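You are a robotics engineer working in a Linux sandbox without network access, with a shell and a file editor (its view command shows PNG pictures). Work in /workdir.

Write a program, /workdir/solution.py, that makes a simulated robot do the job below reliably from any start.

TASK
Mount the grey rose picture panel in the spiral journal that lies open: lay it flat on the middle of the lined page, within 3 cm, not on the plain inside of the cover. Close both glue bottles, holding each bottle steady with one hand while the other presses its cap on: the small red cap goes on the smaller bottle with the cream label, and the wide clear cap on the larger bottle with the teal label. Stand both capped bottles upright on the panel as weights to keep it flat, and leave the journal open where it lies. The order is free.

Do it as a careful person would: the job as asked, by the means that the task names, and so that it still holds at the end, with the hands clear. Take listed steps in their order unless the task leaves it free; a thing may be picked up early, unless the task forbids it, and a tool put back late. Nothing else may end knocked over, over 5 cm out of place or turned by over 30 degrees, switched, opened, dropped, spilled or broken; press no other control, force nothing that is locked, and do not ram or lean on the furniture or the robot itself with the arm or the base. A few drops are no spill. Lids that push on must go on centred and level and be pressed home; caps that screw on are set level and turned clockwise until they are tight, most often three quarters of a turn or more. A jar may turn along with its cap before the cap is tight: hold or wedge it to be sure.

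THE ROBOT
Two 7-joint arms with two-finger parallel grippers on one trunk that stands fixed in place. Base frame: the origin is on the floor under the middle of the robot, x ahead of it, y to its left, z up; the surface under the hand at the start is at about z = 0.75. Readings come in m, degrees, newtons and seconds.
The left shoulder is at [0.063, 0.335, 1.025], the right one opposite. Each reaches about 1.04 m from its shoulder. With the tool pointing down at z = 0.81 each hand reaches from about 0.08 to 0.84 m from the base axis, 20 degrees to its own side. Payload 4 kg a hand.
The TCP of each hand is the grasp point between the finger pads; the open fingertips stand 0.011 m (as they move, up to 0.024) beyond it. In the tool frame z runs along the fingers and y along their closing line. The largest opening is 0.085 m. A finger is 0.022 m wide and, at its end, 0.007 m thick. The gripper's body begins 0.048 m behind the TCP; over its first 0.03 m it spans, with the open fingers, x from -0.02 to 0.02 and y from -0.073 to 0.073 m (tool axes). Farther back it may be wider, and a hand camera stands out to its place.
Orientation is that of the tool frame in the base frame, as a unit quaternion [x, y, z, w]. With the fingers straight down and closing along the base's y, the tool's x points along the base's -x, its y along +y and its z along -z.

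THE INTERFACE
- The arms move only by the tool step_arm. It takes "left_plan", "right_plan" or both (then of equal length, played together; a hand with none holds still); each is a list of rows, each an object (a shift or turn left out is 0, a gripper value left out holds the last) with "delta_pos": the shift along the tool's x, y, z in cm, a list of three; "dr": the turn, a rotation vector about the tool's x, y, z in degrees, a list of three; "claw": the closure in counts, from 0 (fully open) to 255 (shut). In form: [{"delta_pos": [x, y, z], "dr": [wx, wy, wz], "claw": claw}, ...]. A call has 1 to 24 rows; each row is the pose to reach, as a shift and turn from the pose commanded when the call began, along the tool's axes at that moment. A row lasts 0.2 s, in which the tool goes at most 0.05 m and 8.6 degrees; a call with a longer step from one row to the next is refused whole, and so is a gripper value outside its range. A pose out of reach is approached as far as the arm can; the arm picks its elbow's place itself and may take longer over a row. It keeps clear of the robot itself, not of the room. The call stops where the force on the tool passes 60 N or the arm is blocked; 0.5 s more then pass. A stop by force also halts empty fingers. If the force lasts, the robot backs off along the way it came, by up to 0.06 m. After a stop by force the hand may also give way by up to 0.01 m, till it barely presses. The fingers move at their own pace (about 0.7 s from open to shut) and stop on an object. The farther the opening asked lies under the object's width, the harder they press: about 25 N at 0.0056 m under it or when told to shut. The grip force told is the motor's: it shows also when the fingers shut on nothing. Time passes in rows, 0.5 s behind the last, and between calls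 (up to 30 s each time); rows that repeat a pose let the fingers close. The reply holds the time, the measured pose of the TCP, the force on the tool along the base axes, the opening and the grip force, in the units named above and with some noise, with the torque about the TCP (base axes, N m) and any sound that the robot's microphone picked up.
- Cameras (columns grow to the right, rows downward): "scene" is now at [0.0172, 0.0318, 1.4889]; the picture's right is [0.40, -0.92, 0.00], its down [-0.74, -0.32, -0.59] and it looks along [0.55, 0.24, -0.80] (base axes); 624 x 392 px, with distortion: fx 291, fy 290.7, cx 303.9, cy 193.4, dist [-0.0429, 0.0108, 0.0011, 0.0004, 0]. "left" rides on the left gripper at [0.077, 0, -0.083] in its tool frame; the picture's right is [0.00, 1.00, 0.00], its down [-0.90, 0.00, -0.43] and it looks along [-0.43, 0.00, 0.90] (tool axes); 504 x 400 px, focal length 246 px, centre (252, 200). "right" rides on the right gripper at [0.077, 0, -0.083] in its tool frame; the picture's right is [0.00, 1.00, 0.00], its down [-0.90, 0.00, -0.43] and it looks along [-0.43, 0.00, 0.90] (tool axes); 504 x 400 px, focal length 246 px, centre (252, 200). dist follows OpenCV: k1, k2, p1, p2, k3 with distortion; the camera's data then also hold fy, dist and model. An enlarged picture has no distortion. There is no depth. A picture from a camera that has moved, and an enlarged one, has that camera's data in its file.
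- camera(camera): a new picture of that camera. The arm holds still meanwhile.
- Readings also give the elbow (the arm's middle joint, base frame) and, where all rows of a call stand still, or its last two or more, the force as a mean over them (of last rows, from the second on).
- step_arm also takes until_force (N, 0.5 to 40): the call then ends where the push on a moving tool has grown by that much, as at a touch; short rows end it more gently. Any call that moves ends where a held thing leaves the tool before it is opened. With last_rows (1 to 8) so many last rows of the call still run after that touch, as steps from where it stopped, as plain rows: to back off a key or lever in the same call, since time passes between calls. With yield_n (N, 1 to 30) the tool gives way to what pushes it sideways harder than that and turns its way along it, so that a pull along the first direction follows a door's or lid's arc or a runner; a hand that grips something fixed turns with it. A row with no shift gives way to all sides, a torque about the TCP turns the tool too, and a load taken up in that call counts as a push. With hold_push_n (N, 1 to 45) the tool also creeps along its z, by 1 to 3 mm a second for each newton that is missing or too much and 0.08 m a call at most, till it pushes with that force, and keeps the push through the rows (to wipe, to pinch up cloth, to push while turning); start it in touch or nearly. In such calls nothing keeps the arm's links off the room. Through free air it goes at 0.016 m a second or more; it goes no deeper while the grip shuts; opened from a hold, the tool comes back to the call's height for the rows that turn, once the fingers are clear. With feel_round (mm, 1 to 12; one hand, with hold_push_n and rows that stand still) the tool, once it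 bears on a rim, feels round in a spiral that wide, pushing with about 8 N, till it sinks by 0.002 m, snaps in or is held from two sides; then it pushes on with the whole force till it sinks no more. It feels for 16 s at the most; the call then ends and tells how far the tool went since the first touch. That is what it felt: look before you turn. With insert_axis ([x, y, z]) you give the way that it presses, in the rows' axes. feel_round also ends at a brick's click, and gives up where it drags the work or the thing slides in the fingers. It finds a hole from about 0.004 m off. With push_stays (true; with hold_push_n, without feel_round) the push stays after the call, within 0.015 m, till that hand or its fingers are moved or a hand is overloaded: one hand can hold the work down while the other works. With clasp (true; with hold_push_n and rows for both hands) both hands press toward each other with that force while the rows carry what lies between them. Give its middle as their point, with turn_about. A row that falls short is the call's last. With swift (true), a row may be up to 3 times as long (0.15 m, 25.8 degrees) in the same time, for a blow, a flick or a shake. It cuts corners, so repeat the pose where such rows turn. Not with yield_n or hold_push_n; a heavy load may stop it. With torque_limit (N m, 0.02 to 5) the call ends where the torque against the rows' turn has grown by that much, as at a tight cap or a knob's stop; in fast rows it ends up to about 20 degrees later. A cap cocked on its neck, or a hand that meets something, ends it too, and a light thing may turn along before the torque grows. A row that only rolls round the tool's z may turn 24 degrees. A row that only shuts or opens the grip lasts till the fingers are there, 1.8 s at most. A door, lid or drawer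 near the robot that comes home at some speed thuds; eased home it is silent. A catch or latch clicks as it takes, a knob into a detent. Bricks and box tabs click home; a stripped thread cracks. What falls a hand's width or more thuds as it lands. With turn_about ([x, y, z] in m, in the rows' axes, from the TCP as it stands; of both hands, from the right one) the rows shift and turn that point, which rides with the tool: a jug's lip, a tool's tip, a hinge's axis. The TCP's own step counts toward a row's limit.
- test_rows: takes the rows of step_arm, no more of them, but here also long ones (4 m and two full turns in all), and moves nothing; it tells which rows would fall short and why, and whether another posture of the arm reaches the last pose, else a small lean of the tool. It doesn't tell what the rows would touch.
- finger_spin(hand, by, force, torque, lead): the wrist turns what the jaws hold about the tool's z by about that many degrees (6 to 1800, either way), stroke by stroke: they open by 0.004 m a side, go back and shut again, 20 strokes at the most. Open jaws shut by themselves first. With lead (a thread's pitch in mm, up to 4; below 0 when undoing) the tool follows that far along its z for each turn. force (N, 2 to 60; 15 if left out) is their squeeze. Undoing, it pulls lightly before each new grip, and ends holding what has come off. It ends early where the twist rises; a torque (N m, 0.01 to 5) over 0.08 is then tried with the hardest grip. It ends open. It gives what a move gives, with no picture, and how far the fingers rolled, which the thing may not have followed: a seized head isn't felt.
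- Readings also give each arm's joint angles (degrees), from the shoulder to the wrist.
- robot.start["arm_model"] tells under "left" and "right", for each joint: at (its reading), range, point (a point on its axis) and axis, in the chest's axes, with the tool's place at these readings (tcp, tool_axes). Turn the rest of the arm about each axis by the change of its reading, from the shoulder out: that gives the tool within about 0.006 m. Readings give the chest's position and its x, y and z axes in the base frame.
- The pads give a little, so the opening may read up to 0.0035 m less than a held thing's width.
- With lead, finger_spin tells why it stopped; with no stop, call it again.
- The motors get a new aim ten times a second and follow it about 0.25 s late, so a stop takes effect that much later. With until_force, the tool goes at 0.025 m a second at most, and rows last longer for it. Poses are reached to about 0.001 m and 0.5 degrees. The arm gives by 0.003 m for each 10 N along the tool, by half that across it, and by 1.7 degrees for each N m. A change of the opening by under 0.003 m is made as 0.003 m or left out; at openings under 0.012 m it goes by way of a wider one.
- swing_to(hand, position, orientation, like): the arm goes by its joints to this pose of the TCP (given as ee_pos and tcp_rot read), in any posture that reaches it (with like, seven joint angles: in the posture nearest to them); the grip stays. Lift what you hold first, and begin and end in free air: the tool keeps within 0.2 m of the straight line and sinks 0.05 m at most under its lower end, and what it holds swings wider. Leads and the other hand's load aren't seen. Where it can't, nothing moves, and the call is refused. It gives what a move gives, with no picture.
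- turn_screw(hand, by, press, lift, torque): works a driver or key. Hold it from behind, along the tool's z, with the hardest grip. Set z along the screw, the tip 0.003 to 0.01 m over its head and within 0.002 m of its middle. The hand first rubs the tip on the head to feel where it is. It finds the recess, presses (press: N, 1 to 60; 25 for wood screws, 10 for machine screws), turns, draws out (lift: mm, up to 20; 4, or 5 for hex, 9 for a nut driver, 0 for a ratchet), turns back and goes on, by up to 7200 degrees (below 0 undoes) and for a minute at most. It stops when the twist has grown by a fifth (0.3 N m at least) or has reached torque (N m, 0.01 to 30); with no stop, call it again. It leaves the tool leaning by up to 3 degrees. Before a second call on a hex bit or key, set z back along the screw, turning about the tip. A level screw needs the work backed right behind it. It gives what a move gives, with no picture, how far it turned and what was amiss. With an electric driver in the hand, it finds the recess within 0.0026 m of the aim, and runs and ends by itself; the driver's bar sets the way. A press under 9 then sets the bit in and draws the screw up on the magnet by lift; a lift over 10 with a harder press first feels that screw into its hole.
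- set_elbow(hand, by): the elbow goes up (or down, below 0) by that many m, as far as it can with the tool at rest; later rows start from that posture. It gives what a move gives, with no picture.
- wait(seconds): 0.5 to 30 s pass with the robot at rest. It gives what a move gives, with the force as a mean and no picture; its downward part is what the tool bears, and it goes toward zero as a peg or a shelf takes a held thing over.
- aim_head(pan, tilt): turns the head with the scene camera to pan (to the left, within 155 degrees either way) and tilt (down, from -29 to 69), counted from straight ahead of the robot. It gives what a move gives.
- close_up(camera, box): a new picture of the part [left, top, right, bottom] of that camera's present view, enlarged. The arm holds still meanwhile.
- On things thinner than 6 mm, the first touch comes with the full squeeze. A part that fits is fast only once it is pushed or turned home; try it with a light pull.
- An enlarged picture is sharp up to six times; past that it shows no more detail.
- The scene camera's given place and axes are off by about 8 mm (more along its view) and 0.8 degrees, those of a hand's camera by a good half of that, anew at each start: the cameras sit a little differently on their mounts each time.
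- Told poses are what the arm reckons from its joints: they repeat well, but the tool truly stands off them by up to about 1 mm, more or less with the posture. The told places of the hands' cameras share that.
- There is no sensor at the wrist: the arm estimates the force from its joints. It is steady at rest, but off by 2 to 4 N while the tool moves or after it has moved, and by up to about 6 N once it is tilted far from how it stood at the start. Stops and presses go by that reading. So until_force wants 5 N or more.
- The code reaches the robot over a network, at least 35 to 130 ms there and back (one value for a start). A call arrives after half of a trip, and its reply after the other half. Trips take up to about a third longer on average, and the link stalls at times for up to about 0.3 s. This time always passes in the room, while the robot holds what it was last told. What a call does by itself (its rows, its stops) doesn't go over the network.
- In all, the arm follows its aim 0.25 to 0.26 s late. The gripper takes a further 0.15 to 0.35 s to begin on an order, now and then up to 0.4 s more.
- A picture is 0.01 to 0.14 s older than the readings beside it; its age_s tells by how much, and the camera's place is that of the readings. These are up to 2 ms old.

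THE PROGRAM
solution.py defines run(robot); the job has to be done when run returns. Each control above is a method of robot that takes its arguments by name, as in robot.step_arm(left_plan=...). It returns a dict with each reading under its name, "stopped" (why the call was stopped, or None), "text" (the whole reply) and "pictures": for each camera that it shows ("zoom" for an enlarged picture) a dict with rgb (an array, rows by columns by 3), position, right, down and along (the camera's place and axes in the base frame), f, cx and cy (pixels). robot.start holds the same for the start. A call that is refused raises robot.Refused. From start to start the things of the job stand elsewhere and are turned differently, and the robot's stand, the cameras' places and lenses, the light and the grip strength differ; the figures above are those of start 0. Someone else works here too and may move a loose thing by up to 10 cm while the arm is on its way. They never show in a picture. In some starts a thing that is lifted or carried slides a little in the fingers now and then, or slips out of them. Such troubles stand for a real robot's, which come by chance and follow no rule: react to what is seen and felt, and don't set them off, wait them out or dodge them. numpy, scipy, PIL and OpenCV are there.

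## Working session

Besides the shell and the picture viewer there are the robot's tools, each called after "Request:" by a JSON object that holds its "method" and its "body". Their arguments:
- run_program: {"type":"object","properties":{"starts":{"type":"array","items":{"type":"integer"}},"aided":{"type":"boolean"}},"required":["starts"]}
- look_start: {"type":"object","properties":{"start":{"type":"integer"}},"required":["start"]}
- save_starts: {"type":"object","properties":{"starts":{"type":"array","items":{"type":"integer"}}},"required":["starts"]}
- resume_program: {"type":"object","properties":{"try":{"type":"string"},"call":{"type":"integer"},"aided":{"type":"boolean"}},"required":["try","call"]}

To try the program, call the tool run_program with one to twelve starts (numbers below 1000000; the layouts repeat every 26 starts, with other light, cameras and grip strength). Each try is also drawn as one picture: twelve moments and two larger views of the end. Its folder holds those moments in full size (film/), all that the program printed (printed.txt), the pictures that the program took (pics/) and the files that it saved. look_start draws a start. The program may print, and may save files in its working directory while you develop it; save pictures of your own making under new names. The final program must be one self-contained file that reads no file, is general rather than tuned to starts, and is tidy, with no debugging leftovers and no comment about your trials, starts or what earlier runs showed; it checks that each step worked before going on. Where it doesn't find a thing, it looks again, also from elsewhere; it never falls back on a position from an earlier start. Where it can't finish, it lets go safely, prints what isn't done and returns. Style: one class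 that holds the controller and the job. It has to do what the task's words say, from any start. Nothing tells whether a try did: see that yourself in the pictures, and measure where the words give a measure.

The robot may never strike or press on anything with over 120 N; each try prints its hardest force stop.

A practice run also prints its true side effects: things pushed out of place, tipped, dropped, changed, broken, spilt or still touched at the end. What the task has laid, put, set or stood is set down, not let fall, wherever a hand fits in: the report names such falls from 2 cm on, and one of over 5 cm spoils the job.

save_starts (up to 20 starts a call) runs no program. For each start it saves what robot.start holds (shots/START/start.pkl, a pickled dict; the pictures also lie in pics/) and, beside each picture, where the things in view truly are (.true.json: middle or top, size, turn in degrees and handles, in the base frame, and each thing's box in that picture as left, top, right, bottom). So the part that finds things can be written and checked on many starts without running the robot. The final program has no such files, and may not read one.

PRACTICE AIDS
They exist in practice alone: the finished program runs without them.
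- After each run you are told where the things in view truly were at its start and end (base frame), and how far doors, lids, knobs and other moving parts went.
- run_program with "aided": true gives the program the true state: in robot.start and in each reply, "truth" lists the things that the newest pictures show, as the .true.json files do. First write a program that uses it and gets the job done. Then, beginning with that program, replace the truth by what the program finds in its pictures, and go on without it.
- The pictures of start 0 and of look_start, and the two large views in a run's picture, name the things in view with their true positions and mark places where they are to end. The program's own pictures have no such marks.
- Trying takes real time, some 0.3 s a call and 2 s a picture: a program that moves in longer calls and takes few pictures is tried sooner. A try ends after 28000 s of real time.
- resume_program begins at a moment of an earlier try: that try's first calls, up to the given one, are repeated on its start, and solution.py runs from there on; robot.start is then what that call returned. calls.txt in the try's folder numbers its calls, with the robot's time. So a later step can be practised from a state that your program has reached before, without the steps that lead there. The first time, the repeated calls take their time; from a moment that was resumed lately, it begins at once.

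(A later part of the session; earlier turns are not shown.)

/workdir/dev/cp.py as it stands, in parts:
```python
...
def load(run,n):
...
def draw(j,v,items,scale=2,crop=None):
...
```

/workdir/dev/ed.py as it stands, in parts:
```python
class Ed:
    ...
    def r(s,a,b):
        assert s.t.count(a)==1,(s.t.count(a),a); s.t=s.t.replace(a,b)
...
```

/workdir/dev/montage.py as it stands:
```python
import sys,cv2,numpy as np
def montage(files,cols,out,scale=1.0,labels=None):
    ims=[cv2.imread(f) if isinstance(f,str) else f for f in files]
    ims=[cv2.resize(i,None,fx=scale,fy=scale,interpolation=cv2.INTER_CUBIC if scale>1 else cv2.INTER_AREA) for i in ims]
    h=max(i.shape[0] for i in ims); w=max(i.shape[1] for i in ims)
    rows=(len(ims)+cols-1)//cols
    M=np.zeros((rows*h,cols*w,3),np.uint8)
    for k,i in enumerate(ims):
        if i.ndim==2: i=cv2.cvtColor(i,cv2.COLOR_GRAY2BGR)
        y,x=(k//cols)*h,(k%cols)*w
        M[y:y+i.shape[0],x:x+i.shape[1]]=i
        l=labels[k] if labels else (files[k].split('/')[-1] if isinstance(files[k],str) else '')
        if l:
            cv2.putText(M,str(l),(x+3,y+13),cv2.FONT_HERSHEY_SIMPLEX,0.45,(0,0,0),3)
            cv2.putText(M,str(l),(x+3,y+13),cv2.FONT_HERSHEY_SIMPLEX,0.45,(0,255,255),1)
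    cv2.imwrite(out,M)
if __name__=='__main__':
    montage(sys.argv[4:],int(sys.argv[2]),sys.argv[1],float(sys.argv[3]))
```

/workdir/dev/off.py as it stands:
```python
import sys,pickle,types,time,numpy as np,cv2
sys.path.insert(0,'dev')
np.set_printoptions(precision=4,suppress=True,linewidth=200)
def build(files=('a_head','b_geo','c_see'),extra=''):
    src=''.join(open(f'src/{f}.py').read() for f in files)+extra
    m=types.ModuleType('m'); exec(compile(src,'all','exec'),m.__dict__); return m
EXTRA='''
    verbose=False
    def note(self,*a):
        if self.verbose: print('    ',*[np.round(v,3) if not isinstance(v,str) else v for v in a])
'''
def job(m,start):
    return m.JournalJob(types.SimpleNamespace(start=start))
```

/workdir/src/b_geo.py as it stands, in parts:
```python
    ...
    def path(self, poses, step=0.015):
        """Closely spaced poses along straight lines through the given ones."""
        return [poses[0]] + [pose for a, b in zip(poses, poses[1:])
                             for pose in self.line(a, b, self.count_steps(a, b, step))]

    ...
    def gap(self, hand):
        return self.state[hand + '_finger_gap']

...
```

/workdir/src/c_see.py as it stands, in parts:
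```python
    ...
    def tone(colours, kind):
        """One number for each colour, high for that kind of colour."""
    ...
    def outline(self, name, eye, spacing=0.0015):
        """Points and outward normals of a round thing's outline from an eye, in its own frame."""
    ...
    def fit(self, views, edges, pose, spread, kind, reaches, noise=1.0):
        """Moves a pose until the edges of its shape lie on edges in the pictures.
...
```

```bash
cd /workdir && cat dev/mk.py && cat dev/ed.py && cat dev/cp.py && cat dev/ev.py && cat dev/lg.sh && ls dev runs && ls runs/018 runs/018/* | head -80
```

```text
"""mk.py dev [resume TRY TAG [code]] | final"""
import sys,re,pickle,base64,glob,zlib
src=''.join(open(f'/workdir/src/{f}.py').read() for f in ('a_head','b_geo','c_see','d_job'))
HOOKS=r'''

import pickle, base64, zlib, traceback
np.set_printoptions(precision=3, suppress=True, linewidth=200)
KEYS = ('mount', 'things', 'held', 'capped', 'page', 'desk', 'bare', 'lamp')
class Stop(BaseException): pass
class Dev(JournalJob):
    calls = 0; log = None; STOP = %(stop)r; truth = {}
    def say(self, *a):
        if Dev.log is None: Dev.log = open('log.txt', 'w')
        print('[%%d t%%.0f]' %% (self.calls, self.state['time']), *a, file=Dev.log, flush=True)
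    def note(self, *a):
        self.say(*[v if isinstance(v, (str, type(None))) else np.round(v, 3) for v in a])
    def call(self, control, **kw):
        r = JournalJob.call(self, control, **kw); self.calls += 1
        for t in r.get('truth') or []: self.truth[t['name']] = t
        extra = [l for l in r['text'].split('\n') if not l.startswith(('time', 'left_', 'right_', 'chest', 'head pan', 'left joints', 'right joints', 'truth'))]
        if control in ('step_arm', 'swing_to'):
            for h in SIDE:
                if h + '_plan' in kw or kw.get('hand') == h:
                    self.say('  ', control[:5], h, np.array(r[h + '_ee_pos']), 'q', np.round(r[h + '_joint angles']).astype(int), 'F', r[h + '_ft_force'], 'gap', r[h + '_finger_gap'], self.slid(h, r), ' | '.join(extra)[:300])
        return r
    def slid(self, h, r):
        N = {'panel': 'rose picture panel', 'tacky bottle': 'tacky glue bottle', 'paper bottle': 'paper glue bottle', 'clear cap': 'clear glue cap', 'red cap': 'red nozzle cap'}
        if h not in self.held: return ''
        n = self.held[h][0]; t = [t for t in r.get('truth') or [] if t['name'] == N.get(n)]
        if not t: return 'H'
        p = self.in_hand(h); c = p[0] + p[1][:, 2] * (0 if n == 'panel' else PROFILES[n][-1][0] / 2000)
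        return 'H%%s/%%s' %% (np.round(1000 * (np.array(t[0]['centre']) - c)).astype(int), t[0].get('tilt'))
    def checkpoint(self, tag, views=None):
        self.say('== checkpoint', tag)
        d = {k: getattr(self, k) for k in self.__dict__ if k not in ('robot', 'calls', 'state')}
        d['state'] = {k: v for k, v in self.state.items() if k != 'pictures'}
        pack = None if views is None else [{k: (v.astype(np.float16) if k == 'rgb' else v) for k, v in w.items() if k != 'whole'} for w in views]
        open('cp_%%03d_%%s.pkl' %% (self.calls, tag), 'wb').write(zlib.compress(pickle.dumps({'job': d, 'views': pack, 'truth': dict(self.truth)}), 1))
    def debug_trouble(self):
        self.say(traceback.format_exc()[-700:])
        self.checkpoint('trouble')
        if self.STOP: raise Stop
def run(robot):
    job = Dev(robot)
    try:
%(body)s
    except Stop: print('stopped for debugging')
    print('calls', job.calls, 'time', job.state['time'])
'''
if sys.argv[1]=='final':
    src=re.sub(r'(?m)^ *self\.(note|checkpoint|debug_trouble)\(.*\)\n','',src)
else:
    body='        job.run()'
    if len(sys.argv)>2:
        f=glob.glob(f'/workdir/runs/{sys.argv[2]}/cp_{sys.argv[3]}*.pkl')[0]
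        d=pickle.loads(zlib.decompress(open(f,'rb').read()))['job']; d.pop('state'); n=int(f.split('cp_')[1][:3])
        blob=base64.b64encode(zlib.compress(pickle.dumps(d))).decode()
        code=sys.argv[4] if len(sys.argv)>4 else ''
        body=f"        job.__dict__.update(pickle.loads(zlib.decompress(base64.b64decode({blob!r})))); job.calls = {n}; Dev.prepare = lambda s: None\n"
        if code: body+=f"        try: {code}\n        except Trouble as e: print('Trouble', e); job.debug_trouble(); job.let_go()\n"
        body+="        job.run()"
        print('resume at call',n)
    src+=HOOKS%dict(stop=sys.argv[1]=='stop',body=body)
open('/workdir/solution.py','w').write(src); compile(src,'s','exec'); print(len(src.splitlines()),'lines')
class Ed:
    def __init__(s,f): s.p=f'/workdir/src/{f}.py' if '/' not in f else f; s.t=open(s.p).read()
    def __enter__(s): return s
    def __exit__(s,k,*a):
        if k is None: open(s.p,'w').write(s.t)
    def r(s,a,b):
        assert s.t.count(a)==1,(s.t.count(a),a); s.t=s.t.replace(a,b)
    def fn(s,name,new):
        """replace a whole method"""
        import re
        m=re.search(r'(?m)^(    @staticmethod\n)?    def '+name+r'\(.*\n(?:(?:     .*)?\n)*',s.t); assert m,name
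        s.t=s.t[:m.start()]+(new.rstrip('\n')+'\n\n' if new else '')+s.t[m.end():]
import sys; sys.path.insert(0,'dev')
from off import *
import zlib,glob,vis
def load(run,n):
    m=build(('a_head','b_geo','c_see','d_job'))
    class J(m.JournalJob):
        verbose=True
        def note(s,*a):
            if s.verbose: print('    ',*[np.round(v,3) if not isinstance(v,(str,type(None))) else v for v in a])
        def checkpoint(s,*a): pass
    d=pickle.loads(zlib.decompress(open(glob.glob(f'runs/{run}/cp_{n:03d}*.pkl')[0],'rb').read()))
    j=J(types.SimpleNamespace(start=d['job']['state'])); j.__dict__.update(d['job'])
    V=[dict(v,rgb=v['rgb'].astype(np.float32)) for v in d['views'] or []]
    return m,j,V,d['truth']
def pic(j,run,name,hand): return j.view(hand,vis.load(f'runs/{run}/pics/{name}'))
def draw(j,v,items,scale=2,crop=None):
    im=np.nan_to_num(v.get('whole',v['rgb']),nan=0).clip(0,255).astype(np.uint8)[...,::-1]
    im=cv2.resize(im,None,fx=scale,fy=scale,interpolation=cv2.INTER_CUBIC); allp=[]
    for (name,pose,col) in items:
        p=name if not isinstance(name,str) else j.outline(name,pose[1].T@(v['eye']-pose[0]),0.001)[0]
        for u in j.project(v,pose[0]+p@pose[1].T)*scale: cv2.circle(im,(int(u[0]),int(u[1])),1,col,-1); allp.append(u)
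    if crop:
        c=np.mean(allp,0).astype(int); x=int(np.clip(c[0]-crop//2,0,im.shape[1]-crop)); y=int(np.clip(c[1]-crop//2,0,im.shape[0]-crop)); im=im[y:y+crop,x:x+crop]
    return im
"""ev.py TRY... : events of a dev run"""
import sys,re,glob
for pat in sys.argv[1:]:
  for d in sorted(glob.glob('runs/'+pat+'*')):
    L=open(d+'/log.txt').read().split('\n'); out=[]; last={}
    for l in L:
        m=re.match(r'\[(\d+) t(\d+)\] (.*)',l)
        if not m:
            if 'Trouble:' in l or 'Refused' in l: out.append('!!'+re.sub(r'.*(Trouble|Refused):','',l)[:70])
            continue
        n,s=m.group(1),re.sub(r' +',' ',m.group(3)).replace('[ ','[').strip()
        h=re.search(r'(left|right) .* H\[ *(-?\d+) +(-?\d+) +(-?\d+)\]/(\w+)',s)
        if h:
            v=[int(x) for x in h.group(2,3,4)]; p=last.get(h.group(1),[0,0,0])
            if max(abs(a-b) for a,b in zip(v,p))>3: out.append(f'{n}:H{v}/{h.group(5)}'.replace(' ',''))
            last[h.group(1)]=v
        if s.startswith('grip'): last={}; out.append(f"{n}:{s.split()[1]}")
        if s.startswith('again'):
            v=[float(x) for x in re.findall(r'-?[\d.]+(?:e-?\d+)?',s)]
            if max(map(abs,v[:3]))>5 or v[-1]<0.5: out.append(f'{n}:{s}')
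        if s.startswith(('park','no snap','overhang','moved','lying','fail')): out.append(f'{n}:{s}')
        if s.startswith('sight'):
            v=[float(x) for x in re.findall(r'-?[\d.]+(?:e-?\d+)?',s)]
            if 'red' in s and (v[-1]<0.6 or v[-2]>8): out.append(f'{n}:{s}')
        if 'heard' in s: out.append(f"{n}:<{re.search(r'heard: ([a-z, ]+)',s).group(1).strip()}>")
        if s.startswith('press'): out.append('P')
        if 'fall short' in s: out.append(f'{n}:short')
    print(d[5:],' '.join(out),'||',open(d+'/printed.txt').read().strip().split('\n')[-2:])
#!/bin/bash
# lg.sh TRY [from] [to]  : compact log
sed -E 's/ +/ /g; s/\[ /[/g; s/ \]/]/g; s/stopped in row ([0-9]+) \([a-z]+ hand\)/SIR\1/; s/; the commanded pose (is now the measured one|now lies.*)//; s/step_ //; s/the force on the tool changed by as much as was asked/touch/' /workdir/runs/$1/log.txt | awk -v a=${2:-0} -v b=${3:-9999} '{n=substr($1,2)+0} /^\[/{k=(n>=a&&n<=b)} k' | cut -c1-${4:-230}
dev:
base0.py
base1.py
cal1.py
cal2.py
cal3.py
cp.py
ed.py
ev.py
f1.py
lay.py
lg.sh
m1.py
m2.py
mk.py
mock.py
montage.py
off.py
s1.py
summ.py
t1.py
t_ik.py
t_map.py
t_see.py
vis.py
why.py

runs:
003_start0
004_start0
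005_start0
006_start0
007_start0
008_start0
009_start0
009_start1
009_start10
009_start11
009_start2
009_start3
009_start4
009_start5
009_start6
009_start7
009_start8
009_start9
010_start0
010_start1
010_start5
011_start0
011_start5
012_start0
013_start0
014_start0
015_start0
016_start0
017_start0
018_start1
018_start2
018_start3
018_start4ls: cannot access 'runs/018': No such file or directory
ls: cannot access 'runs/018/*': No such file or directory
```

```bash
cd /workdir && cat dev/mock.py && cat dev/t1.py && cat dev/t_see.py | head -80
```

```text
import sys; sys.path.insert(0,'dev')
from off import *
from lay import layout
import traceback
from scipy.spatial.transform import Rotation as Rot
m=build(('a_head','b_geo','c_see','d_job')); JJ=m.JournalJob; UP=m.UP
class Refused(Exception): pass
class Mock(JJ):
    verbose=False
    def __init__(s,n,seed=None):
        st=pickle.load(open(f'shots/{n}/start.pkl','rb')); st.pop('pictures')
        JJ.__init__(s,types.SimpleNamespace(start=st,Refused=Refused)); s.state=dict(st); s.notes=[]; s.t=0; s.high=0
        T=layout(n); c=lambda k,z:np.r_[T[k]['centre'][:2],z]
        off=c('clear glue cap',0)-[0.52,0.15,0]; s.off=off; I=np.eye(3)
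        ax=s.turned(UP,-77)@[np.cos(0.1),0,-np.sin(0.1)]
        s.W={'panel':(c('rose picture panel',0.751),I),'tacky bottle':(c('tacky glue bottle',0.75),I),'paper bottle':(c('paper glue bottle',0.75),I),'clear cap':(c('clear glue cap',0.75),I),'red cap':(off+[0.811,0.241,0.759],s.along(ax))}
        if seed is not None:
            rng=np.random.default_rng(seed); k=list(s.W)[rng.integers(5)]
            for _ in range(100):
                p=s.W[k][0]+s.turned(UP,rng.uniform(0,360))[:,0]*rng.uniform(0.04,0.1); r=p-off; mg=0.07 if k=='panel' else 0.025
                if r[0]>0.26+mg and r[0]<0.88 and r[1]>-0.38+mg and not(r[0]<0.54+mg and r[1]>0.2-mg) and all(np.linalg.norm((p-q[0])[:2])>(0.11 if 'panel' in (k,o) else 0.06) for o,q in s.W.items() if o!=k):
                    s.W[k]=(p,s.W[k][1]); s.notes.append('moved %s %s'%(k,np.round(p[:2],2))); break
        s.things=dict(s.W)
    def note(s,*a):
        if s.verbose: print('    ',*[np.round(v,3) if not isinstance(v,str) else v for v in a])
        if a[0] in('park','station'): s.notes.append(' '.join(str(np.round(v,2)) if not isinstance(v,str) else v for v in a))
        if a[0]=='way' and a[1] in s.held and s.held[a[1]][0] in ('panel',*m.CAP_OF) and a[2]>3: s.notes.append('HIGH '+s.held[a[1]][0])
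    def checkpoint(s,*a): pass
    def debug_trouble(s): s.notes.append('TROUBLE '+traceback.format_exc().split('\n')[-2][-60:]); (s.verbose and traceback.print_exc()); raise StopIteration
    def prepare(s):
        for h in m.SIDE: s.setp(h,s.lookout(h,m.HOME)); s.state[h+'_joint angles']=m.POSTURES['down']
    def setp(s,h,p): s.state[h+'_ee_pos']=p[0]; s.state[h+'_tcp_rot']=Rot.from_matrix(p[1]).as_quat()
    def call(s,c,**kw):
        s.state['stopped']=None; s.state['text']='snap'; s.snapped=True
        if c=='swing_to': s.t+=8; s.state[kw['hand']+'_joint angles']=kw['like']; s.setp(kw['hand'],(np.array(kw['position']),Rot.from_quat(kw['orientation']).as_matrix()))
        if c=='step_arm':
            for h in m.SIDE:
                if h+'_plan' in kw:
                    r=kw[h+'_plan'][-1]; s.t+=0.2*len(kw[h+'_plan'])+0.6; d=np.array(r.get('delta_pos',[0,0,0]))/100
                    if 'until_force' in kw: d=d*(1-0.012/max(np.linalg.norm(d),0.012)); s.state['stopped']='as was asked'
                    s.setp(h,s.chain(s.pose(h),(d,Rot.from_rotvec(r.get('dr',[0,0,0]),degrees=True).as_matrix())))
                    if 'claw' in r: s.state[h+'_finger_gap']=float(np.interp(r['claw'],[0,60,110,150,170,205,255],[0.0853,0.0656,0.0484,0.035,0.028,0.0168,0.04 if h=='right' and s.pose(h)[0][2]>0.78 else 0.013]))
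        return s.state
    def raise_elbow(s,h): pass
    def shift_cap(s,c):
        g=s.shifting_grasp(c)[0]; d=s.lying_grasp(c,g[1])[1] if g else 0; JJ.shift_cap(s,c); s.notes.append('shift d%.1f %s %.0f'%(d*1000,np.round(s.things[c][0][:2],2),s.bearing(s.things[c][1][:,2])))
    def look(s,*a): return None
    def sight_load(s,*n): return True
    def look_again(s,h,n): return 0
    def lay_panel(s):
        JJ.lay_panel(s); s.things['panel']=s.raised(s.page,0.001)
    def survey(s):
        for h in m.SIDE: s.go_home(h)
        o=s.off; s.page=(o+[0.41,0.302,m.PAGE],s.turned(UP,-12)); s.desk=o[:2]+[0.28,-0.38]; s.lamp=o+[0.98,0.165,0.76]
        P=s.area(0.004,0.75); r=P-o; x,y=r[...,0],r[...,1]; box=lambda a,b,c,d:(x>a)&(x<b)&(y>c)&(y<d)
        occ=box(0.57,1,0.21,1)|box(0.57,0.62,-0.36,0.005)|box(0.68,0.72,-0.11,-0.06)|box(0.775,0.93,-0.26,-0.05)|(np.hypot(x-0.98,y-0.165)<0.085)|box(0.28,0.54,0.21,0.55)
        for k,p in s.things.items(): occ|=np.hypot(*(P-p[0])[...,:2].transpose(2,0,1))<(0.08 if k=='panel' else 0.03)
        occ[0]=occ[:,0]=True; s.bare=cv2.distanceTransform((~occ).astype(np.uint8),cv2.DIST_L2,5)*0.004
if __name__=='__main__':
    Mock.verbose=len(sys.argv)>3; import io,contextlib
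    for n in eval(sys.argv[1]):
      for seed in eval(sys.argv[2]):
        J=Mock(n,None if seed is None else 100*n+seed); t0=time.time()
        try:
            with contextlib.redirect_stdout(sys.stdout if Mock.verbose else io.StringIO()): J.run()
        except StopIteration: pass
        if seed is None or J.undone() or any(k in ' '.join(J.notes) for k in('HIGH','SWING')): print(n,seed,'OK' if not J.undone() else 'FAIL','t%.0f cpu%.1f'%(J.t,time.time()-t0),'; '.join(J.notes))
from cp import *
from montage import montage
ims=[];L=[]
for run,n in (('018_start1',296),('018_start2',184),('018_start3',241),('018_start4',217),('017_start0',222)):
    m,j,V,T=load(run,n); v=V[0]; P=j.held['left'][1]
    ims.append(draw(j,v,[('red cap',P,(0,255,0))],1)[:,100:400])
    r,g,b=np.moveaxis(v['rgb'],-1,0); t=np.clip(255*(r-g-np.abs(g-b))/(r+12),0,255)
    L.append(draw(j,dict(v,whole=np.dstack([t]*3)),[('red cap',P,(0,255,0))],1)[:,100:400])
montage(ims+L,5,'v/m.png')
import sys; sys.path.insert(0,'dev')
from off import *
m=build(extra=EXTRA); what=sys.argv[1].split(','); m.JournalJob.verbose=len(sys.argv)>3
for s in eval(sys.argv[2]):
    d=pickle.load(open(f'runs/009_start{s}/survey.pkl','rb')); T={k:np.array(v['centre']) for k,v in d['truth'].items()}
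    J=job(m,d['start']); t0=time.time()
    ok=[J.calibrate(h,d['start']['pictures'][h]) for h in ('left','right')]
    V=[J.view(h,r['pictures'][h]) for h,r in d['views']]
    off=T['first chipboard page of the brown journal']-[0.41,0.302,0.765]
    J.desk=off[:2]+[0.28,-0.38]
    err=lambda p,t:None if p is None else np.round(1000*(p[0]-t)[:2],1).tolist()
    out=[s,all(ok)]
    if 'b' in what: out+=['tacky',err(J.find_bottle(V,'tacky bottle'),T['tacky glue bottle']),'paper',err(J.find_bottle(V,'paper bottle'),T['paper glue bottle'])]
    if 'c' in what: out+=['clear',err(J.find_clear_cap(V),T['clear glue cap'])]
    if 'r' in what:
        p=J.find_red_cap(V); out+=['red',err(p,off+[0.812,0.238,0]),p and round(J.bearing(p[1][:,2]))]
    if 'p' in what:
        p=J.find_panel(V); out+=['panel',err(p,T['rose picture panel']),p and round(J.bearing(p[1][:,0]),1)]
    if 'j' in what:
        p=J.find_page(V); out+=['page',err(p,off+[0.41,0.302,0]),p and round(J.bearing(p[1][:,1]),1)]
    if 'e' in what:
        a=J.find_edge(V,np.array([0.5,-0.1,0.75]),np.array([0,-1.,0]),0.34); b=J.find_edge(V,np.array([0.5,-0.1,0.75]),np.array([-1.,0,0]),0.5)
        l=J.find_lamp(V)
        out+=['edge',a and round(-0.1-a-off[1],4),b and round(0.5-b-off[0],4),'lamp',None if l is None else np.round(l-off,3)[:2].tolist()]
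    print(*out,'%.1fs'%(time.time()-t0))
```

```bash
cd /workdir && python3 dev/ev.py 018 017 016 015 014 013 012 011 010
```

```text
018_start1 16:park paper bottle 26:paper 27:H[0,-2,-20]/0 52:overhang 0.035 59:panel 60:H[-5,-3,0]/0 63:H[-7,-41,-75]/0 !! stopped in row 13 (right hand): the held thing left the tool; the com 94:overhang 0.034 101:panel 102:H[-5,-2,-1]/0 106:H[-16,-28,-76]/0 !! stopped in row 8 (right hand): the held thing left the tool; the comm 137:overhang 0.035 144:panel 145:H[-5,-3,0]/0 149:H[-5,3,-3]/35 181:tacky 199:clear 211:<snap> P 249:red 270:paper 289:red 293:H[0,4,-3]/5 296:sight red cap [-11.773 -0.424 8.443] 4.415 0.581 301:<snap> 308:H[-2,-3,-20]/10 !! the tacky bottle was not found !! the tacky bottle was not found !! the tacky bottle was not found || ['Not done: stand the tacky bottle on the panel', 'calls 378 time 564.5']
018_start2 29:overhang 0.032 36:panel 71:tacky 87:clear 99:<snap> P 136:red 159:paper 177:red 184:sight red cap [-3.209 2.479 0.999] 25.132 0.48 190:<snap> P || ['The job is done.', 'calls 217 time 331.0']
018_start3 29:overhang 0.025 41:overhang 0.038 48:panel 51:short 52:short 53:short 54:short 55:short 56:short 57:short 58:short 59:short 60:short 61:short 62:short !! no clear way for the right hand 92:panel 93:H[-8,1,-1]/0 96:H[-7,-3,-1]/35 97:H[-8,3,-1]/35 127:tacky 143:clear 155:<snap> P 194:red 215:paper 233:red 237:H[1,14,-22]/11 241:sight red cap [-28.039 1.989 31.553] 10.045 0.348 249:H[-9,27,-92]/96 P 250:H[-16,20,-67]/96 P 252:no snap 253:H[-15,20,-105]/96 255:H[-15,20,-261]/96 256:H[51,30,-251]/96 257:H[50,30,-143]/96 258:sight red cap [2.899 1.243 3.631] 16.151 0.104 259:H[-9,41,-136]/96 260:H[-9,41,-120]/96 P P 269:no snap 270:H[-9,37,-154]/96 272:H[-10,36,-250]/96 273:H[51,31,-251]/96 274:H[50,30,-143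]/96 275:sight red cap [4.542 2.743 -3.795] 16.791 0.127 276:H[-9,40,-134]/96 277:H[-9,42,-120]/96 283:H[-5,41,-118]/96 P 284:H[0,43,-115]/96 P 286:no snap 287:H[0,43,-156]/96 !! the cap did not snap onto the paper bottle 310:park paper bottle 320:paper 333:again red cap [0.384 0.445 -0. ] 0.457 337:red 340:H[1,-3,-2]/98 356:paper 374:red P 388:<snap> P || ['The job is done.', 'calls 415 time 662.9']
018_start4 16:park paper bottle 26:paper 49:overhang 0.023 62:overhang 0.034 69:panel 105:tacky 121:clear 133:<snap> P 170:red 192:paper 210:red 217:sight red cap [7.45 -0.203 -5.191] 15.662 0.59 222:<snap> || ['The job is done.', 'calls 248 time 378.2']
017_start0 174:red 197:paper 215:red 227:<snap> P P || ['stopped for debugging', 'calls 231 time 356.2']
016_start0 138:red 141:H[23,18,-21]/96 !! stopped in row 8 (left hand): the held thing left the tool; the comma || ['stopped for debugging', 'calls 141 time 208.9']
015_start0 88:clear 100:<snap> P 136:paper 154:red !! stopped in row 4 (left hand): the held thing left the tool; the comma || ['stopped for debugging', 'calls 157 time 234.8']
014_start0 89:clear 96:H[6,7,12]/12 P P || ['stopped for debugging', 'calls 104 time 180.2']
013_start0  || ['                                                                         ~~~~~~~~~~~~^^^^^^^^^^^^^^^^^^^^^^^^^^^^^^^^^^^^^^^^^^^^^^^^^^^^^^', "AttributeError: Can't get local object 'run.<locals>.<lambda>'"]
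012_start0 31:overhang 0.037 38:panel 39:H[-4,1,-1]/0 73:tacky 88:clear P P !! the cap did not snap onto the tacky bottle || ['stopped for debugging', 'calls 104 time 189.5']
011_start0 30:overhang 0.036 37:panel 71:tacky 86:clear 101:<snap> P !!    raise Refused(got["refused"]) !! it found no way there; nothing moved || ['stopped for debugging', 'calls 115 time 162.9']
011_start5 31:overhang 0.038 38:panel !! stopped in row 8 (right hand): the held thing left the tool; the comm || ['stopped for debugging', 'calls 42 time 65.0']
010_start0  || ["    raise Trouble(f'the {hand} hand fell short')", '<run_path>.Trouble: the right hand fell short']
010_start1  || ["    raise Trouble(f'the {hand} hand fell short')", '<run_path>.Trouble: the right hand fell short']
010_start5  || ["    raise Trouble(f'the {hand} hand fell short')", '<run_path>.Trouble: the right hand fell short']
```

```bash
cd /workdir && ls runs/018_start1 | head -80 | tr '\n' ' '; cat runs/018_start1/printed.txt
```

```text
calls.txt cp_014_survey.pkl cp_016_step.pkl cp_022_again.pkl cp_024_again.pkl cp_052_pushed.pkl cp_063_trouble.pkl cp_078_survey.pkl cp_080_step.pkl cp_094_pushed.pkl cp_106_trouble.pkl cp_121_survey.pkl cp_123_step.pkl cp_137_pushed.pkl cp_167_survey.pkl cp_169_shifted.pkl cp_169_step.pkl cp_177_again.pkl cp_179_again.pkl cp_189_held.pkl cp_190_sight.pkl cp_195_again.pkl cp_197_again.pkl cp_205_sight.pkl cp_209_aligned.pkl cp_216_capped.pkl cp_236_survey.pkl cp_238_step.pkl cp_243_again.pkl cp_245_again.pkl cp_256_again.pkl cp_260_shifted.pkl cp_266_again.pkl cp_268_again.pkl cp_277_held.pkl cp_278_sight.pkl cp_283_again.pkl cp_285_again.pkl cp_296_sight.pkl cp_300_aligned.pkl cp_307_capped.pkl cp_330_survey.pkl cp_339_survey.pkl cp_340_step.pkl cp_340_trouble.pkl cp_349_survey.pkl cp_358_survey.pkl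 cp_359_step.pkl cp_359_trouble.pkl cp_368_survey.pkl cp_377_survey.pkl cp_378_step.pkl cp_378_trouble.pkl film film.png log.txt pics printed.txt solution.py Trouble: stopped in row 13 (right hand): the held thing left the tool; the commanded pose is now the measured one
Trouble: stopped in row 8 (right hand): the held thing left the tool; the commanded pose is now the measured one
Trouble: the tacky bottle was not found
Trouble: the tacky bottle was not found
Trouble: the tacky bottle was not found
Not done: stand the tacky bottle on the panel
calls 378 time 564.5
```

```bash
cd /workdir && dev/lg.sh 018_start1 16 34 200 | grep -v "^ " | cut -c1-200; echo; dev/lg.sh 018_start1 57 64 220| grep -v "^ "; echo; dev/lg.sh 018_start1 100 107 220| grep -v "^ "; echo; dev/lg.sh 018_start1 286 318 220 | grep -v "^ "
```

```text
[16 t34] left [0.46 0.4 1.08] q [-13 13 -4 85 1 81 9] F [1.8, -1.5, 0.6] gap 0.0851 
[16 t34] right [0.461 -0.4 1.08] q [-13 13 -4 85 1 82 9] F [0.3, 0.8, 0.3] gap 0.0851 
[16 t34] survey tacky bottle [0.787 -0.006 0.75] paper bottle [0.472 -0.007 0.75] panel [0.417 -0.355 0.751] clear cap [0.521 0.1 0.75] red cap [0.814 0.188 0.759]
[16 t34] == checkpoint step
[16 t34] park paper bottle
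[17 t40] swing right [0.62 -0.1 1.03] q [-28 34 -44 120 45 -30 -5] F [2.6, -0.1, 0.9] gap 0.0851 
[18 t41] right [0.62 -0.1 1.03] q [-28 34 -44 120 45 -30 -5] F [2.6, -0.2, 0.9] gap 0.0619 
[19 t41] way right 3
[20 t43] right [0.439 -0.098 0.964] q [-43 45 -50 136 79 -36 -3] F [4.0, -0.6, 1.1] gap 0.0619 
[21 t45] right [0.44 -0.097 0.84] q [-34 66 -35 135 69 -42 26] F [3.7, -1.7, 1.0] gap 0.0619 
[22 t45] == checkpoint again
[22 t45] again paper bottle [-0.748 1.82 -0.] 0.68
[23 t47] right [0.457 -0.043 0.818] q [-24 70 -35 131 59 -44 31] F [3.3, -0.6, 0.8] gap 0.0619 
[24 t47] == checkpoint again
[24 t47] again paper bottle [0.257 0.242 -0.] 0.613
[25 t48] right [0.471 -0.007 0.805] q [-18 72 -36 127 53 -45 32] F [4.0, 0.2, 1.4] gap 0.0623 
[26 t50] right [0.471 -0.008 0.805] q [-18 72 -36 127 53 -46 32] F [4.0, 0.1, 1.1] gap 0.0333 
[26 t50] grip paper bottle 33.3 [-50.598 0.253 21.495]
[27 t52] right [0.471 -0.008 0.825] q [-19 69 -37 128 52 -44 30] F [4.2, -0.7, 0.7] gap 0.0333 H[0 -2 -20]/0 
[28 t52] way right 2
[29 t55] right [0.681 0.022 0.825] q [-15 74 -45 95 58 -25 10] F [1.5, -1.1, 2.0] gap 0.0333 H[0 -2 -20]/0 
[30 t56] right [0.682 0.022 0.825] q [-15 74 -45 95 58 -25 11] F [1.3, -0.5, 1.3] gap 0.0333 H[0 -2 -19]/0 SIR3: touch
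[31 t57] right [0.682 0.023 0.825] q [-15 74 -45 95 58 -25 11] F [1.5, 0.5, 1.9] gap 0.0333 H[0 -1 -19]/1 SIR4: touch
[32 t59] right [0.682 0.023 0.825] q [-14 74 -45 95 58 -25 11] F [2.4, -1.5, 1.2] gap 0.0333 H[0 -1 -19]/1 SIR4: touch
[32 t59] down paper bottle [0.494 0.777 19.999]
[33 t60] right [0.682 0.023 0.825] q [-14 74 -45 95 58 -25 11] F [2.5, -1.2, 0.0] gap 0.0452 
[34 t61] right [0.648 -0.034 0.85] q [-23 69 -46 105 61 -27 11] F [3.2, -0.6, 1.7] gap 0.0452 

[57 t96] right [0.404 -0.512 0.75] q [-73 94 -30 62 -22 100 54] F [4.8, 0.4, -0.3] gap 0.0283 
[58 t97] right [0.414 -0.462 0.751] q [-72 93 -30 72 -23 91 56] F [3.7, -1.0, 0.5] gap 0.0283 
[59 t98] right [0.414 -0.462 0.751] q [-72 93 -30 72 -23 91 56] F [3.7, -1.0, 0.5] gap 0.0011 
[59 t98] grip panel 1.1 [-6.322 -0.022 56.891]
[60 t100] right [0.414 -0.462 0.78] q [-73 89 -31 75 -24 90 55] F [5.1, -0.7, -1.5] gap 0.0011 H[-5 -3 0]/0 
[61 t101] right [0.414 -0.462 0.859] q [-77 52 -33 107 -28 57 54] F [2.9, 0.3, 1.1] gap 0.0011 H[-5 -2 1]/35 
[62 t101] way right 3
[63 t104] right [0.409 -0.219 0.859] q [-55 52 -44 124 -37 34 54] F [2.3, -1.7, -0.3] gap 0.0 H[-7 -41 -75]/0 SIR13: the held thing left the tool
[63 t104] ~~~~~~~~~~~~~~^^
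<run_path>.Trouble: SIR13: the held thing left the tool

[63 t104] == checkpoint trouble
[64 t106] right [0.409 -0.219 0.859] q [-55 52 -44 124 -37 34 55] F [2.1, -1.6, -0.2] gap 0.0604 

[100 t155] right [0.42 -0.461 0.75] q [-80 101 -51 71 -4 87 40] F [6.5, -3.0, 0.2] gap 0.0283 
[101 t157] right [0.42 -0.461 0.751] q [-80 101 -51 71 -4 87 40] F [6.4, -2.8, 0.6] gap 0.0011 
[101 t157] grip panel 1.1 [-5.626 -0.48 56.532]
[102 t158] right [0.42 -0.462 0.78] q [-81 98 -52 74 -6 86 38] F [6.1, -2.8, -0.3] gap 0.0011 H[-5 -2 -1]/0 
[103 t160] right [0.419 -0.462 0.859] q [-89 64 -57 106 -3 52 29] F [2.5, -0.7, 0.2] gap 0.0011 H[-5 -1 1]/35 
[104 t160] way right 3
[105 t164] right [0.41 -0.123 0.858] q [-47 64 -62 123 -8 21 20] F [4.2, 1.0, -0.8] gap 0.0011 H[-4 -4 0]/35 
[106 t166] right [0.406 0.032 0.859] q [-22 67 -67 130 -18 -18 8] F [4.1, -2.3, 0.2] gap 0.0 H[-16 -28 -76]/0 SIR8: the held thing left the tool
[106 t166] ~~~~~~~~~~~~~~^^
<run_path>.Trouble: SIR8: the held thing left the tool

[106 t166] == checkpoint trouble
[107 t167] right [0.406 0.032 0.859] q [-22 67 -67 130 -18 -18 8] F [4.1, -2.2, 0.1] gap 0.06 

[286 t450] left [0.685 0.104 0.779] q [14 68 -22 43 23 75 60] F [-0.7, -0.7, -0.3] gap 0.0268 
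[287 t451] left [0.684 0.104 0.779] q [14 68 -22 44 23 74 60] F [-1.6, -0.5, -0.2] gap 0.0188 
[288 t452] left [0.684 0.104 0.775] q [14 68 -22 44 23 74 60] F [0.0, 0.4, -0.5] gap 0.0184 SIR4: touch
[289 t454] left [0.684 0.104 0.775] q [14 68 -22 44 23 74 60] F [0.4, 0.0, -1.1] gap 0.0123 
[289 t454] grip red cap 12.3 [-15.31 0.245 19.312]
[290 t455] left [0.684 0.103 0.793] q [14 67 -22 43 23 76 60] F [-0.1, -1.5, 0.5] gap 0.0123 H[0 -1 0]/98 
[291 t455] way left 4
[292 t457] left [0.681 0.104 0.956] q [17 61 -22 25 21 99 65] F [-0.5, 1.0, 0.2] gap 0.0123 H[1 -1 1]/98 
[293 t460] left [0.565 0.054 1.009] q [-34 83 -71 81 -24 58 112] F [2.7, -4.9, -0.7] gap 0.0101 H[0 4 -3]/5 
[294 t462] elbow [0.411 0.478 1.203] [-21.9 65.4 -35.8 81.6 -59.3 77. 134.5]
[295 t464] left [0.565 0.055 0.898] q [-21 78 -34 78 -56 76 142] F [4.5, -3.6, 1.0] gap 0.0101 H[0 4 -3]/5 
[296 t464] == checkpoint sight
[296 t464] sight red cap [-11.773 -0.424 8.443] 4.415 0.581
[297 t466] left [0.622 0.044 0.889] q [-16 82 -32 62 -56 81 134] F [1.5, -6.1, 0.3] gap 0.0101 H[0 4 -2]/4 
[298 t467] left [0.625 0.044 0.879] q [-15 84 -32 60 -56 82 134] F [-0.2, -6.5, 7.2] gap 0.0101 H[0 4 -3]/5 
[300 t467] == checkpoint aligned
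[301 t469] left [0.623 0.043 0.86] q [-15 86 -32 59 -55 82 135] F [1.9, -7.8, 1.1] gap 0.0101 H[0 4 -3]/4 heard: snap | SIR6: touch
[301 t469] touch [-0.868 -2.757 96.031]
[302 t470] left [0.624 0.045 0.861] q [-15 86 -32 58 -55 82 135] F [2.4, -4.5, -1.3] gap 0.022 
[303 t472] left [0.636 0.114 0.858] q [-19 87 -30 52 -52 90 132] F [2.1, -3.2, -0.4] gap 0.022 
[304 t472] way left 3
[305 t473] left [0.635 0.113 1.01] q [-22 71 -33 61 -56 88 123] F [2.2, -5.5, 0.6] gap 0.022 
[306 t477] left [0.461 0.401 1.078] q [-11 13 -1 85 0 82 11] F [-0.5, -0.4, -0.4] gap 0.022 
[307 t478] left [0.461 0.401 1.078] q [-11 13 -1 85 0 82 10] F [0.2, -0.7, 0.5] gap 0.0851 
[307 t478] == checkpoint capped
[308 t481] right [0.62 0.022 0.835] q [-27 89 -71 89 6 17 89] F [2.7, -1.6, 1.7] gap 0.0333 H[-2 -3 -20]/10 
[309 t481] way right 3
[310 t485] right [0.376 0.241 0.837] q [29 96 -76 116 -10 -98 77] F [1.2, -1.8, 0.4] gap 0.0333 H[-2 -3 -20]/10 
[311 t486] elbow [0.403 -0.1 1.105] [35. 79.7 -58.5 116.6 -19.9 -91.1 54.4]
[312 t488] right [0.378 0.24 0.836] q [18 76 -54 119 4 -58 57] F [3.2, 0.2, 0.8] gap 0.0333 H[-1 -4 -20]/9 
[313 t489] right [0.378 0.242 0.827] q [18 77 -53 118 5 -58 57] F [2.0, -1.7, 0.3] gap 0.0333 H[-1 -4 -20]/8 SIR5: touch
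[314 t491] right [0.378 0.241 0.827] q [18 78 -53 118 5 -58 57] F [4.2, -2.9, -0.1] gap 0.0333 H[-1 -4 -20]/7 SIR4: touch
[315 t492] right [0.378 0.241 0.827] q [18 77 -53 118 6 -57 56] F [1.7, -1.2, 0.9] gap 0.0333 H[-1 -4 -20]/6 SIR4: touch
[315 t492] down paper bottle [0.802 0.333 4.096]
[316 t494] right [0.378 0.241 0.827] q [18 77 -53 118 6 -57 56] F [1.7, -1.3, 0.0] gap 0.0452 
[317 t495] right [0.356 0.179 0.851] q [12 74 -53 131 6 -64 57] F [2.9, -2.5, 2.1] gap 0.0452 
[318 t495] way right 2
```

```bash
cd /workdir && grep -h -E "sight|grip |page |stands|again (tacky|paper)" runs/018_start[1234]/log.txt | grep -v checkpoint | sed -E 's/ +/ /g' | cut -c1-110 | awk '{k=$3" "$4} {print}' | sort -k3,4 -s | awk '{$2="";print}' | paste - - | column -t -s$'\t' | head -70
```

```text
bash: column: command not found
```

```bash
cd /workdir && for k in "sight clear" "sight red" "sight tacky" "sight paper" "] grip clear" "] grip red" "] grip tacky" "] grip paper" "] page" "stands t" "stands p" "again tacky" "again paper" "again clear" "again red"; do echo "== $k: $(grep -h "$k" runs/018_start[1234]/log.txt | grep -v checkpoint | sed -E 's/^\[[0-9]+ t[0-9]+\] //; s/ +/ /g; s/(sight|grip|again|stands) [a-z]+ [a-z]+ //' | python3 -c "
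import sys,re
for l in sys.stdin:
    v=[float(x) for x in re.findall(r'-?\d[\d.]*(?:e-?\d+)?',l)]
    print(','.join('%.2g'%x if abs(x)<1 else '%.1f'%x for x in v),end=' | ')
")"; done | cut -c1-900
```

```text
== sight clear: -2.7,0.49,8.2,8.9,0.91 | 5.8,1.1,-10.1,5.9,0.75 | 4.4,0.8,-10.5,22.4,0.42 | -5.2,-0.11,13.2,13.1,0.33 | 
== sight red: -11.8,-0.42,8.4,4.4,0.58 | -3.2,2.5,1,25.1,0.48 | -28.0,2.0,31.6,10.0,0.35 | 2.9,1.2,3.6,16.2,0.1 | 4.5,2.7,-3.8,16.8,0.13 | 1.1,2.9,1.3,4.4,0.66 | 7.5,-0.2,-5.2,15.7,0.59 | 
== sight tacky: 0.57,-0.68,2.3,1.1,0.34 | -1.2,-1.5,1.1,1.1,0.53 | -1.4,-1.0,0.067,0.57,0.48 | -1.3,-0.008,0.96,0.34,0.34 | 
== sight paper: -0.33,-0.8,-0.81,0.91,0.73 | -0.17,0.36,0.5,0.58,0.69 | 0.23,0.69,1.7,1.1,0.67 | 0.016,-0.51,0.89,1.1,0.72 | -0.69,-1.2,0.9,0.87,0.71 | 
== ] grip clear: 13.7,-0.35,-0.49,42.0 | 13.4,-0.14,-0.72,42.6 | 13.6,0.01,-0.24,42.1 | 13.3,-0.55,0.034,42.0 | 
== ] grip red: 12.3,-13.9,0.24,14.6 | 12.3,-15.3,0.24,19.3 | 12.5,-14.0,-0.15,14.8 | 12.5,-15.3,1,19.2 | 12.8,14.6,-0.48,16.5 | 12.5,-15.4,-0.38,19.1 | 12.8,14.6,-0.036,15.2 | 12.5,-14.8,-0.07,19.3 | 12.2,-13.1,0.99,14.7 | 12.2,-14.6,-0.09,18.7 | 
== ] grip tacky: 41.2,-57.1,0.84,23.8 | 41.3,-56.4,-0.23,24.3 | 41.6,-56.8,-0.095,23.8 | 41.8,-56.2,-0.74,24.5 | 
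== ] grip paper: 33.3,-50.6,0.25,21.5 | 33.3,-51.3,0.019,21.9 | 33.3,-51.8,-1.2,22.6 | 33.6,-51.0,-1.5,21.2 | 33.3,-50.8,0.57,22.1 | 33.3,-50.3,-0.33,22.9 | 33.5,-51.2,0.63,22.4 | 33.5,-51.6,0.093,21.7 | 
== ] page: 0.76,0.39,1.1,1.0 | 0.73,0.49,2.4,0.97 | 0.77,0.1,1.2,1.0 | 0.78,0.43,2.4,0.97 | 
== stands t: 0.53 | 0 | 0 | 0.48 | 0.46 | 0.9 | 0.87 | 0.85 | 0.43 | 0.42 | 
== stands p: 1.0 | 0.97 | 0.99 | 0.98 | 1.0 | 0.97 | 1.0 | 1.0 | 1.0 | 
== again tacky: -0.81,-0.98,-0,0.54 | 0.18,0.32,-0,0.52 | -1.8,0.76,-0,0.72 | 0.26,0.33,-0,0.64 | -0.55,3.8,-0,0.73 | -0.64,-0.54,-0,0.67 | -1.5,-1.1,-0,0.57 | -0.13,-0.68,-0,0.52 | 
== again paper: -0.75,1.8,-0,0.68 | 0.26,0.24,-0,0.61 | -0.096,0.32,-0,0.57 | -0.2,-0.62,-0,0.55 | -0.51,-0.98,-0,0.75 | -0.43,0.35,0,0.69 | -0.64,2.9,-0,0.78 | -0.12,-0.34,-0,0.74 | -0.28,3.8,-0,0.68 | -0.83,-0.83,-0,0.65 | 0.5,0.85,-0,0.68 | -0.69,-0.46,-0,0.65 | -1.7,-1.3,-0,0.62 | -0.26,-0.73,-0,0.67 | -1.6,-0.75,-0,0.53 | -0.028,-0.67,-0,0.51 | 
== again clear: -0.63,0.28,0,0.98 | -0.67,0.18,0,0.92 | -0.34,1.8,0,1.0 | -0.15,-0.25,0,0.99 | -1.0,2.4,0,1.0 | -0.67,-0.11,0,0.99 | -3.1,-1.0,0,0.98 | -0.047,-0.33,0,0.99 | 
== again red: -1.2,-0.18,-0,1.0 | -0.22,0.27,-0,0.96 | 0.84,-0.019,-0,0.88 | -0.23,0.22,-0,0.65 | 0.016,-0.13,-0,0.68 | -1.4,-1.3,-0,0.94 | -0.14,0.22,-0,0.9 | -0.85,-0.76,-0,0.89 | -0.1,0.16,-0,0.66 | 0.15,-0.013,-0,0.62 | -1.2,3.9,-0,0.92 | -0.84,-0.42,-0,0.84 | 4.2,-0.35,-0,0.81 | -2.3,-1.0,-0,0.67 | 0.79,0.072,-0,0.66 | -0.81,1.3,-0,0.6 | 0.38,0.45,-0,0.46 | -0.49,-0.28,-0,0.87 | -1.9,-1.0,-0,0.66 | 0.32,0.18,-0,0.64 | -1.6,-3.2,-0,1.0 | -0.35,0.32,-0,0.92 | 1.5,-1.2,-0,0.91 | -0.17,0.42,-0,0.68 | -0.22,0.009,-0,0.67 | 
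```

```bash
cd /workdir && python3 - <<'E'
import sys; sys.path.insert(0,'dev')
from ed import Ed
with Ed('c_see') as e:
    e.r("""        if kind == 'teal':
""","""        if kind == 'redness':
            return 255 * np.maximum(r - g - np.abs(g - b), 0) / (r + 20)
        if kind == 'teal':
""")
E
cat > dev/t1.py <<'E'
from cp import *
from montage import montage
ims=[]
for run,n in (('018_start1',296),('018_start2',184),('018_start3',241),('018_start3',258),('018_start3',381),('018_start4',217),('017_start0',222)):
    try: m,j,V,T=load(run,n)
    except IndexError: print(run,n,[f for f in glob.glob(f'runs/{run}/cp*sight*')]); continue
    v=V[0]; P=j.held['left'][1]
    edges=lambda eye:j.outline('red cap',eye,0.0006)
    for sp in ([0.002,0.001,0.0005,0.06,0.03,0.06],[0.004,0.001,0.0,0.06,0.03,0.06],[0.004,0.001,0.0,0.06,0.1,0.06]):
        p,sh=j.fit([v],edges,P,np.array(sp),'redness',(0.004,0.002,0.0012),noise=2)
        print(run,n,'gap',j.gap('left'),np.round(1000*(p[0]-P[0]),1),np.round(m.Rotation.from_matrix(p[1]@P[1].T).as_rotvec(degrees=True),1),round(sh,2))
    t=j.tone(v['rgb'],'redness')
    ims.append(draw(j,dict(v,whole=np.dstack([t]*3)),[('red cap',P,(0,255,0)),('red cap',p,(0,0,255))],1)[:,100:400])
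montage(ims,4,'v/m.png')
E
python3 dev/t1.py
```

```text
018_start1 296 gap 0.0101 [-3.2 -0.5 -0.3] [-21.1  -5.6   2.2] 0.8
018_start1 296 gap 0.0101 [-3.5 -0.5 -0. ] [-20.7  -4.7   2.5] 0.8
018_start1 296 gap 0.0101 [-3.9 -0.5 -0. ] [-21.2  -8.8   2. ] 0.82
018_start2 184 gap 0.0125 [-2.2  2.1  1.1] [ -1.7 -12.9 -10.8] 0.76
018_start2 184 gap 0.0125 [-0.4  1.8  0. ] [-1.3 -3.8 -9.8] 0.71
018_start2 184 gap 0.0125 [-2.3  2.  -0. ] [  0.5 -22.1 -10.3] 0.8
018_start3 241 gap 0.0056 [-0.3  1.2  0.1] [-8.7 -0.  -0.5] 0.24
018_start3 241 gap 0.0056 [-0.7  1.1  0. ] [-6.7 -1.2  0.2] 0.27
018_start3 241 gap 0.0056 [-2.4  1.3  0. ] [-12.7 -11.8  -1.4] 0.25
018_start3 258 gap 0.0 [0.2 2.2 1.7] [ -0.5  -0.6 -12.5] 0.24
018_start3 258 gap 0.0 [0.4 2.7 0. ] [-19.5   0.3 -14.7] 0.27
018_start3 258 gap 0.0 [1.1 2.3 0. ] [ -0.2   0.3 -13.3] 0.22
018_start3 381 gap 0.0125 [1.9 2.6 0.1] [ 1.3  2.1 -2.9] 0.89
018_start3 381 gap 0.0125 [2.  2.6 0. ] [ 1.3  2.5 -2.9] 0.9
018_start3 381 gap 0.0125 [2.3 2.6 0. ] [ 1.   4.  -3.1] 0.9
018_start4 217 gap 0.0122 [ 1.9  0.3 -0.1] [0.1 5.  3.9] 0.92
018_start4 217 gap 0.0122 [1.7 0.3 0. ] [0.1 4.4 3.7] 0.92
018_start4 217 gap 0.0122 [ 1.9  0.3 -0. ] [0.3 5.6 3.7] 0.92
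017_start0 222 gap 0.0112 [ 1.3 -0.7  0.7] [ 2.6  3.  -4.2] 0.97
017_start0 222 gap 0.0112 [ 2.  -0.7  0. ] [-2.   4.2 -4.1] 0.96
017_start0 222 gap 0.0112 [ 2.2 -0.7  0. ] [-1.7  5.5 -4. ] 0.95
```

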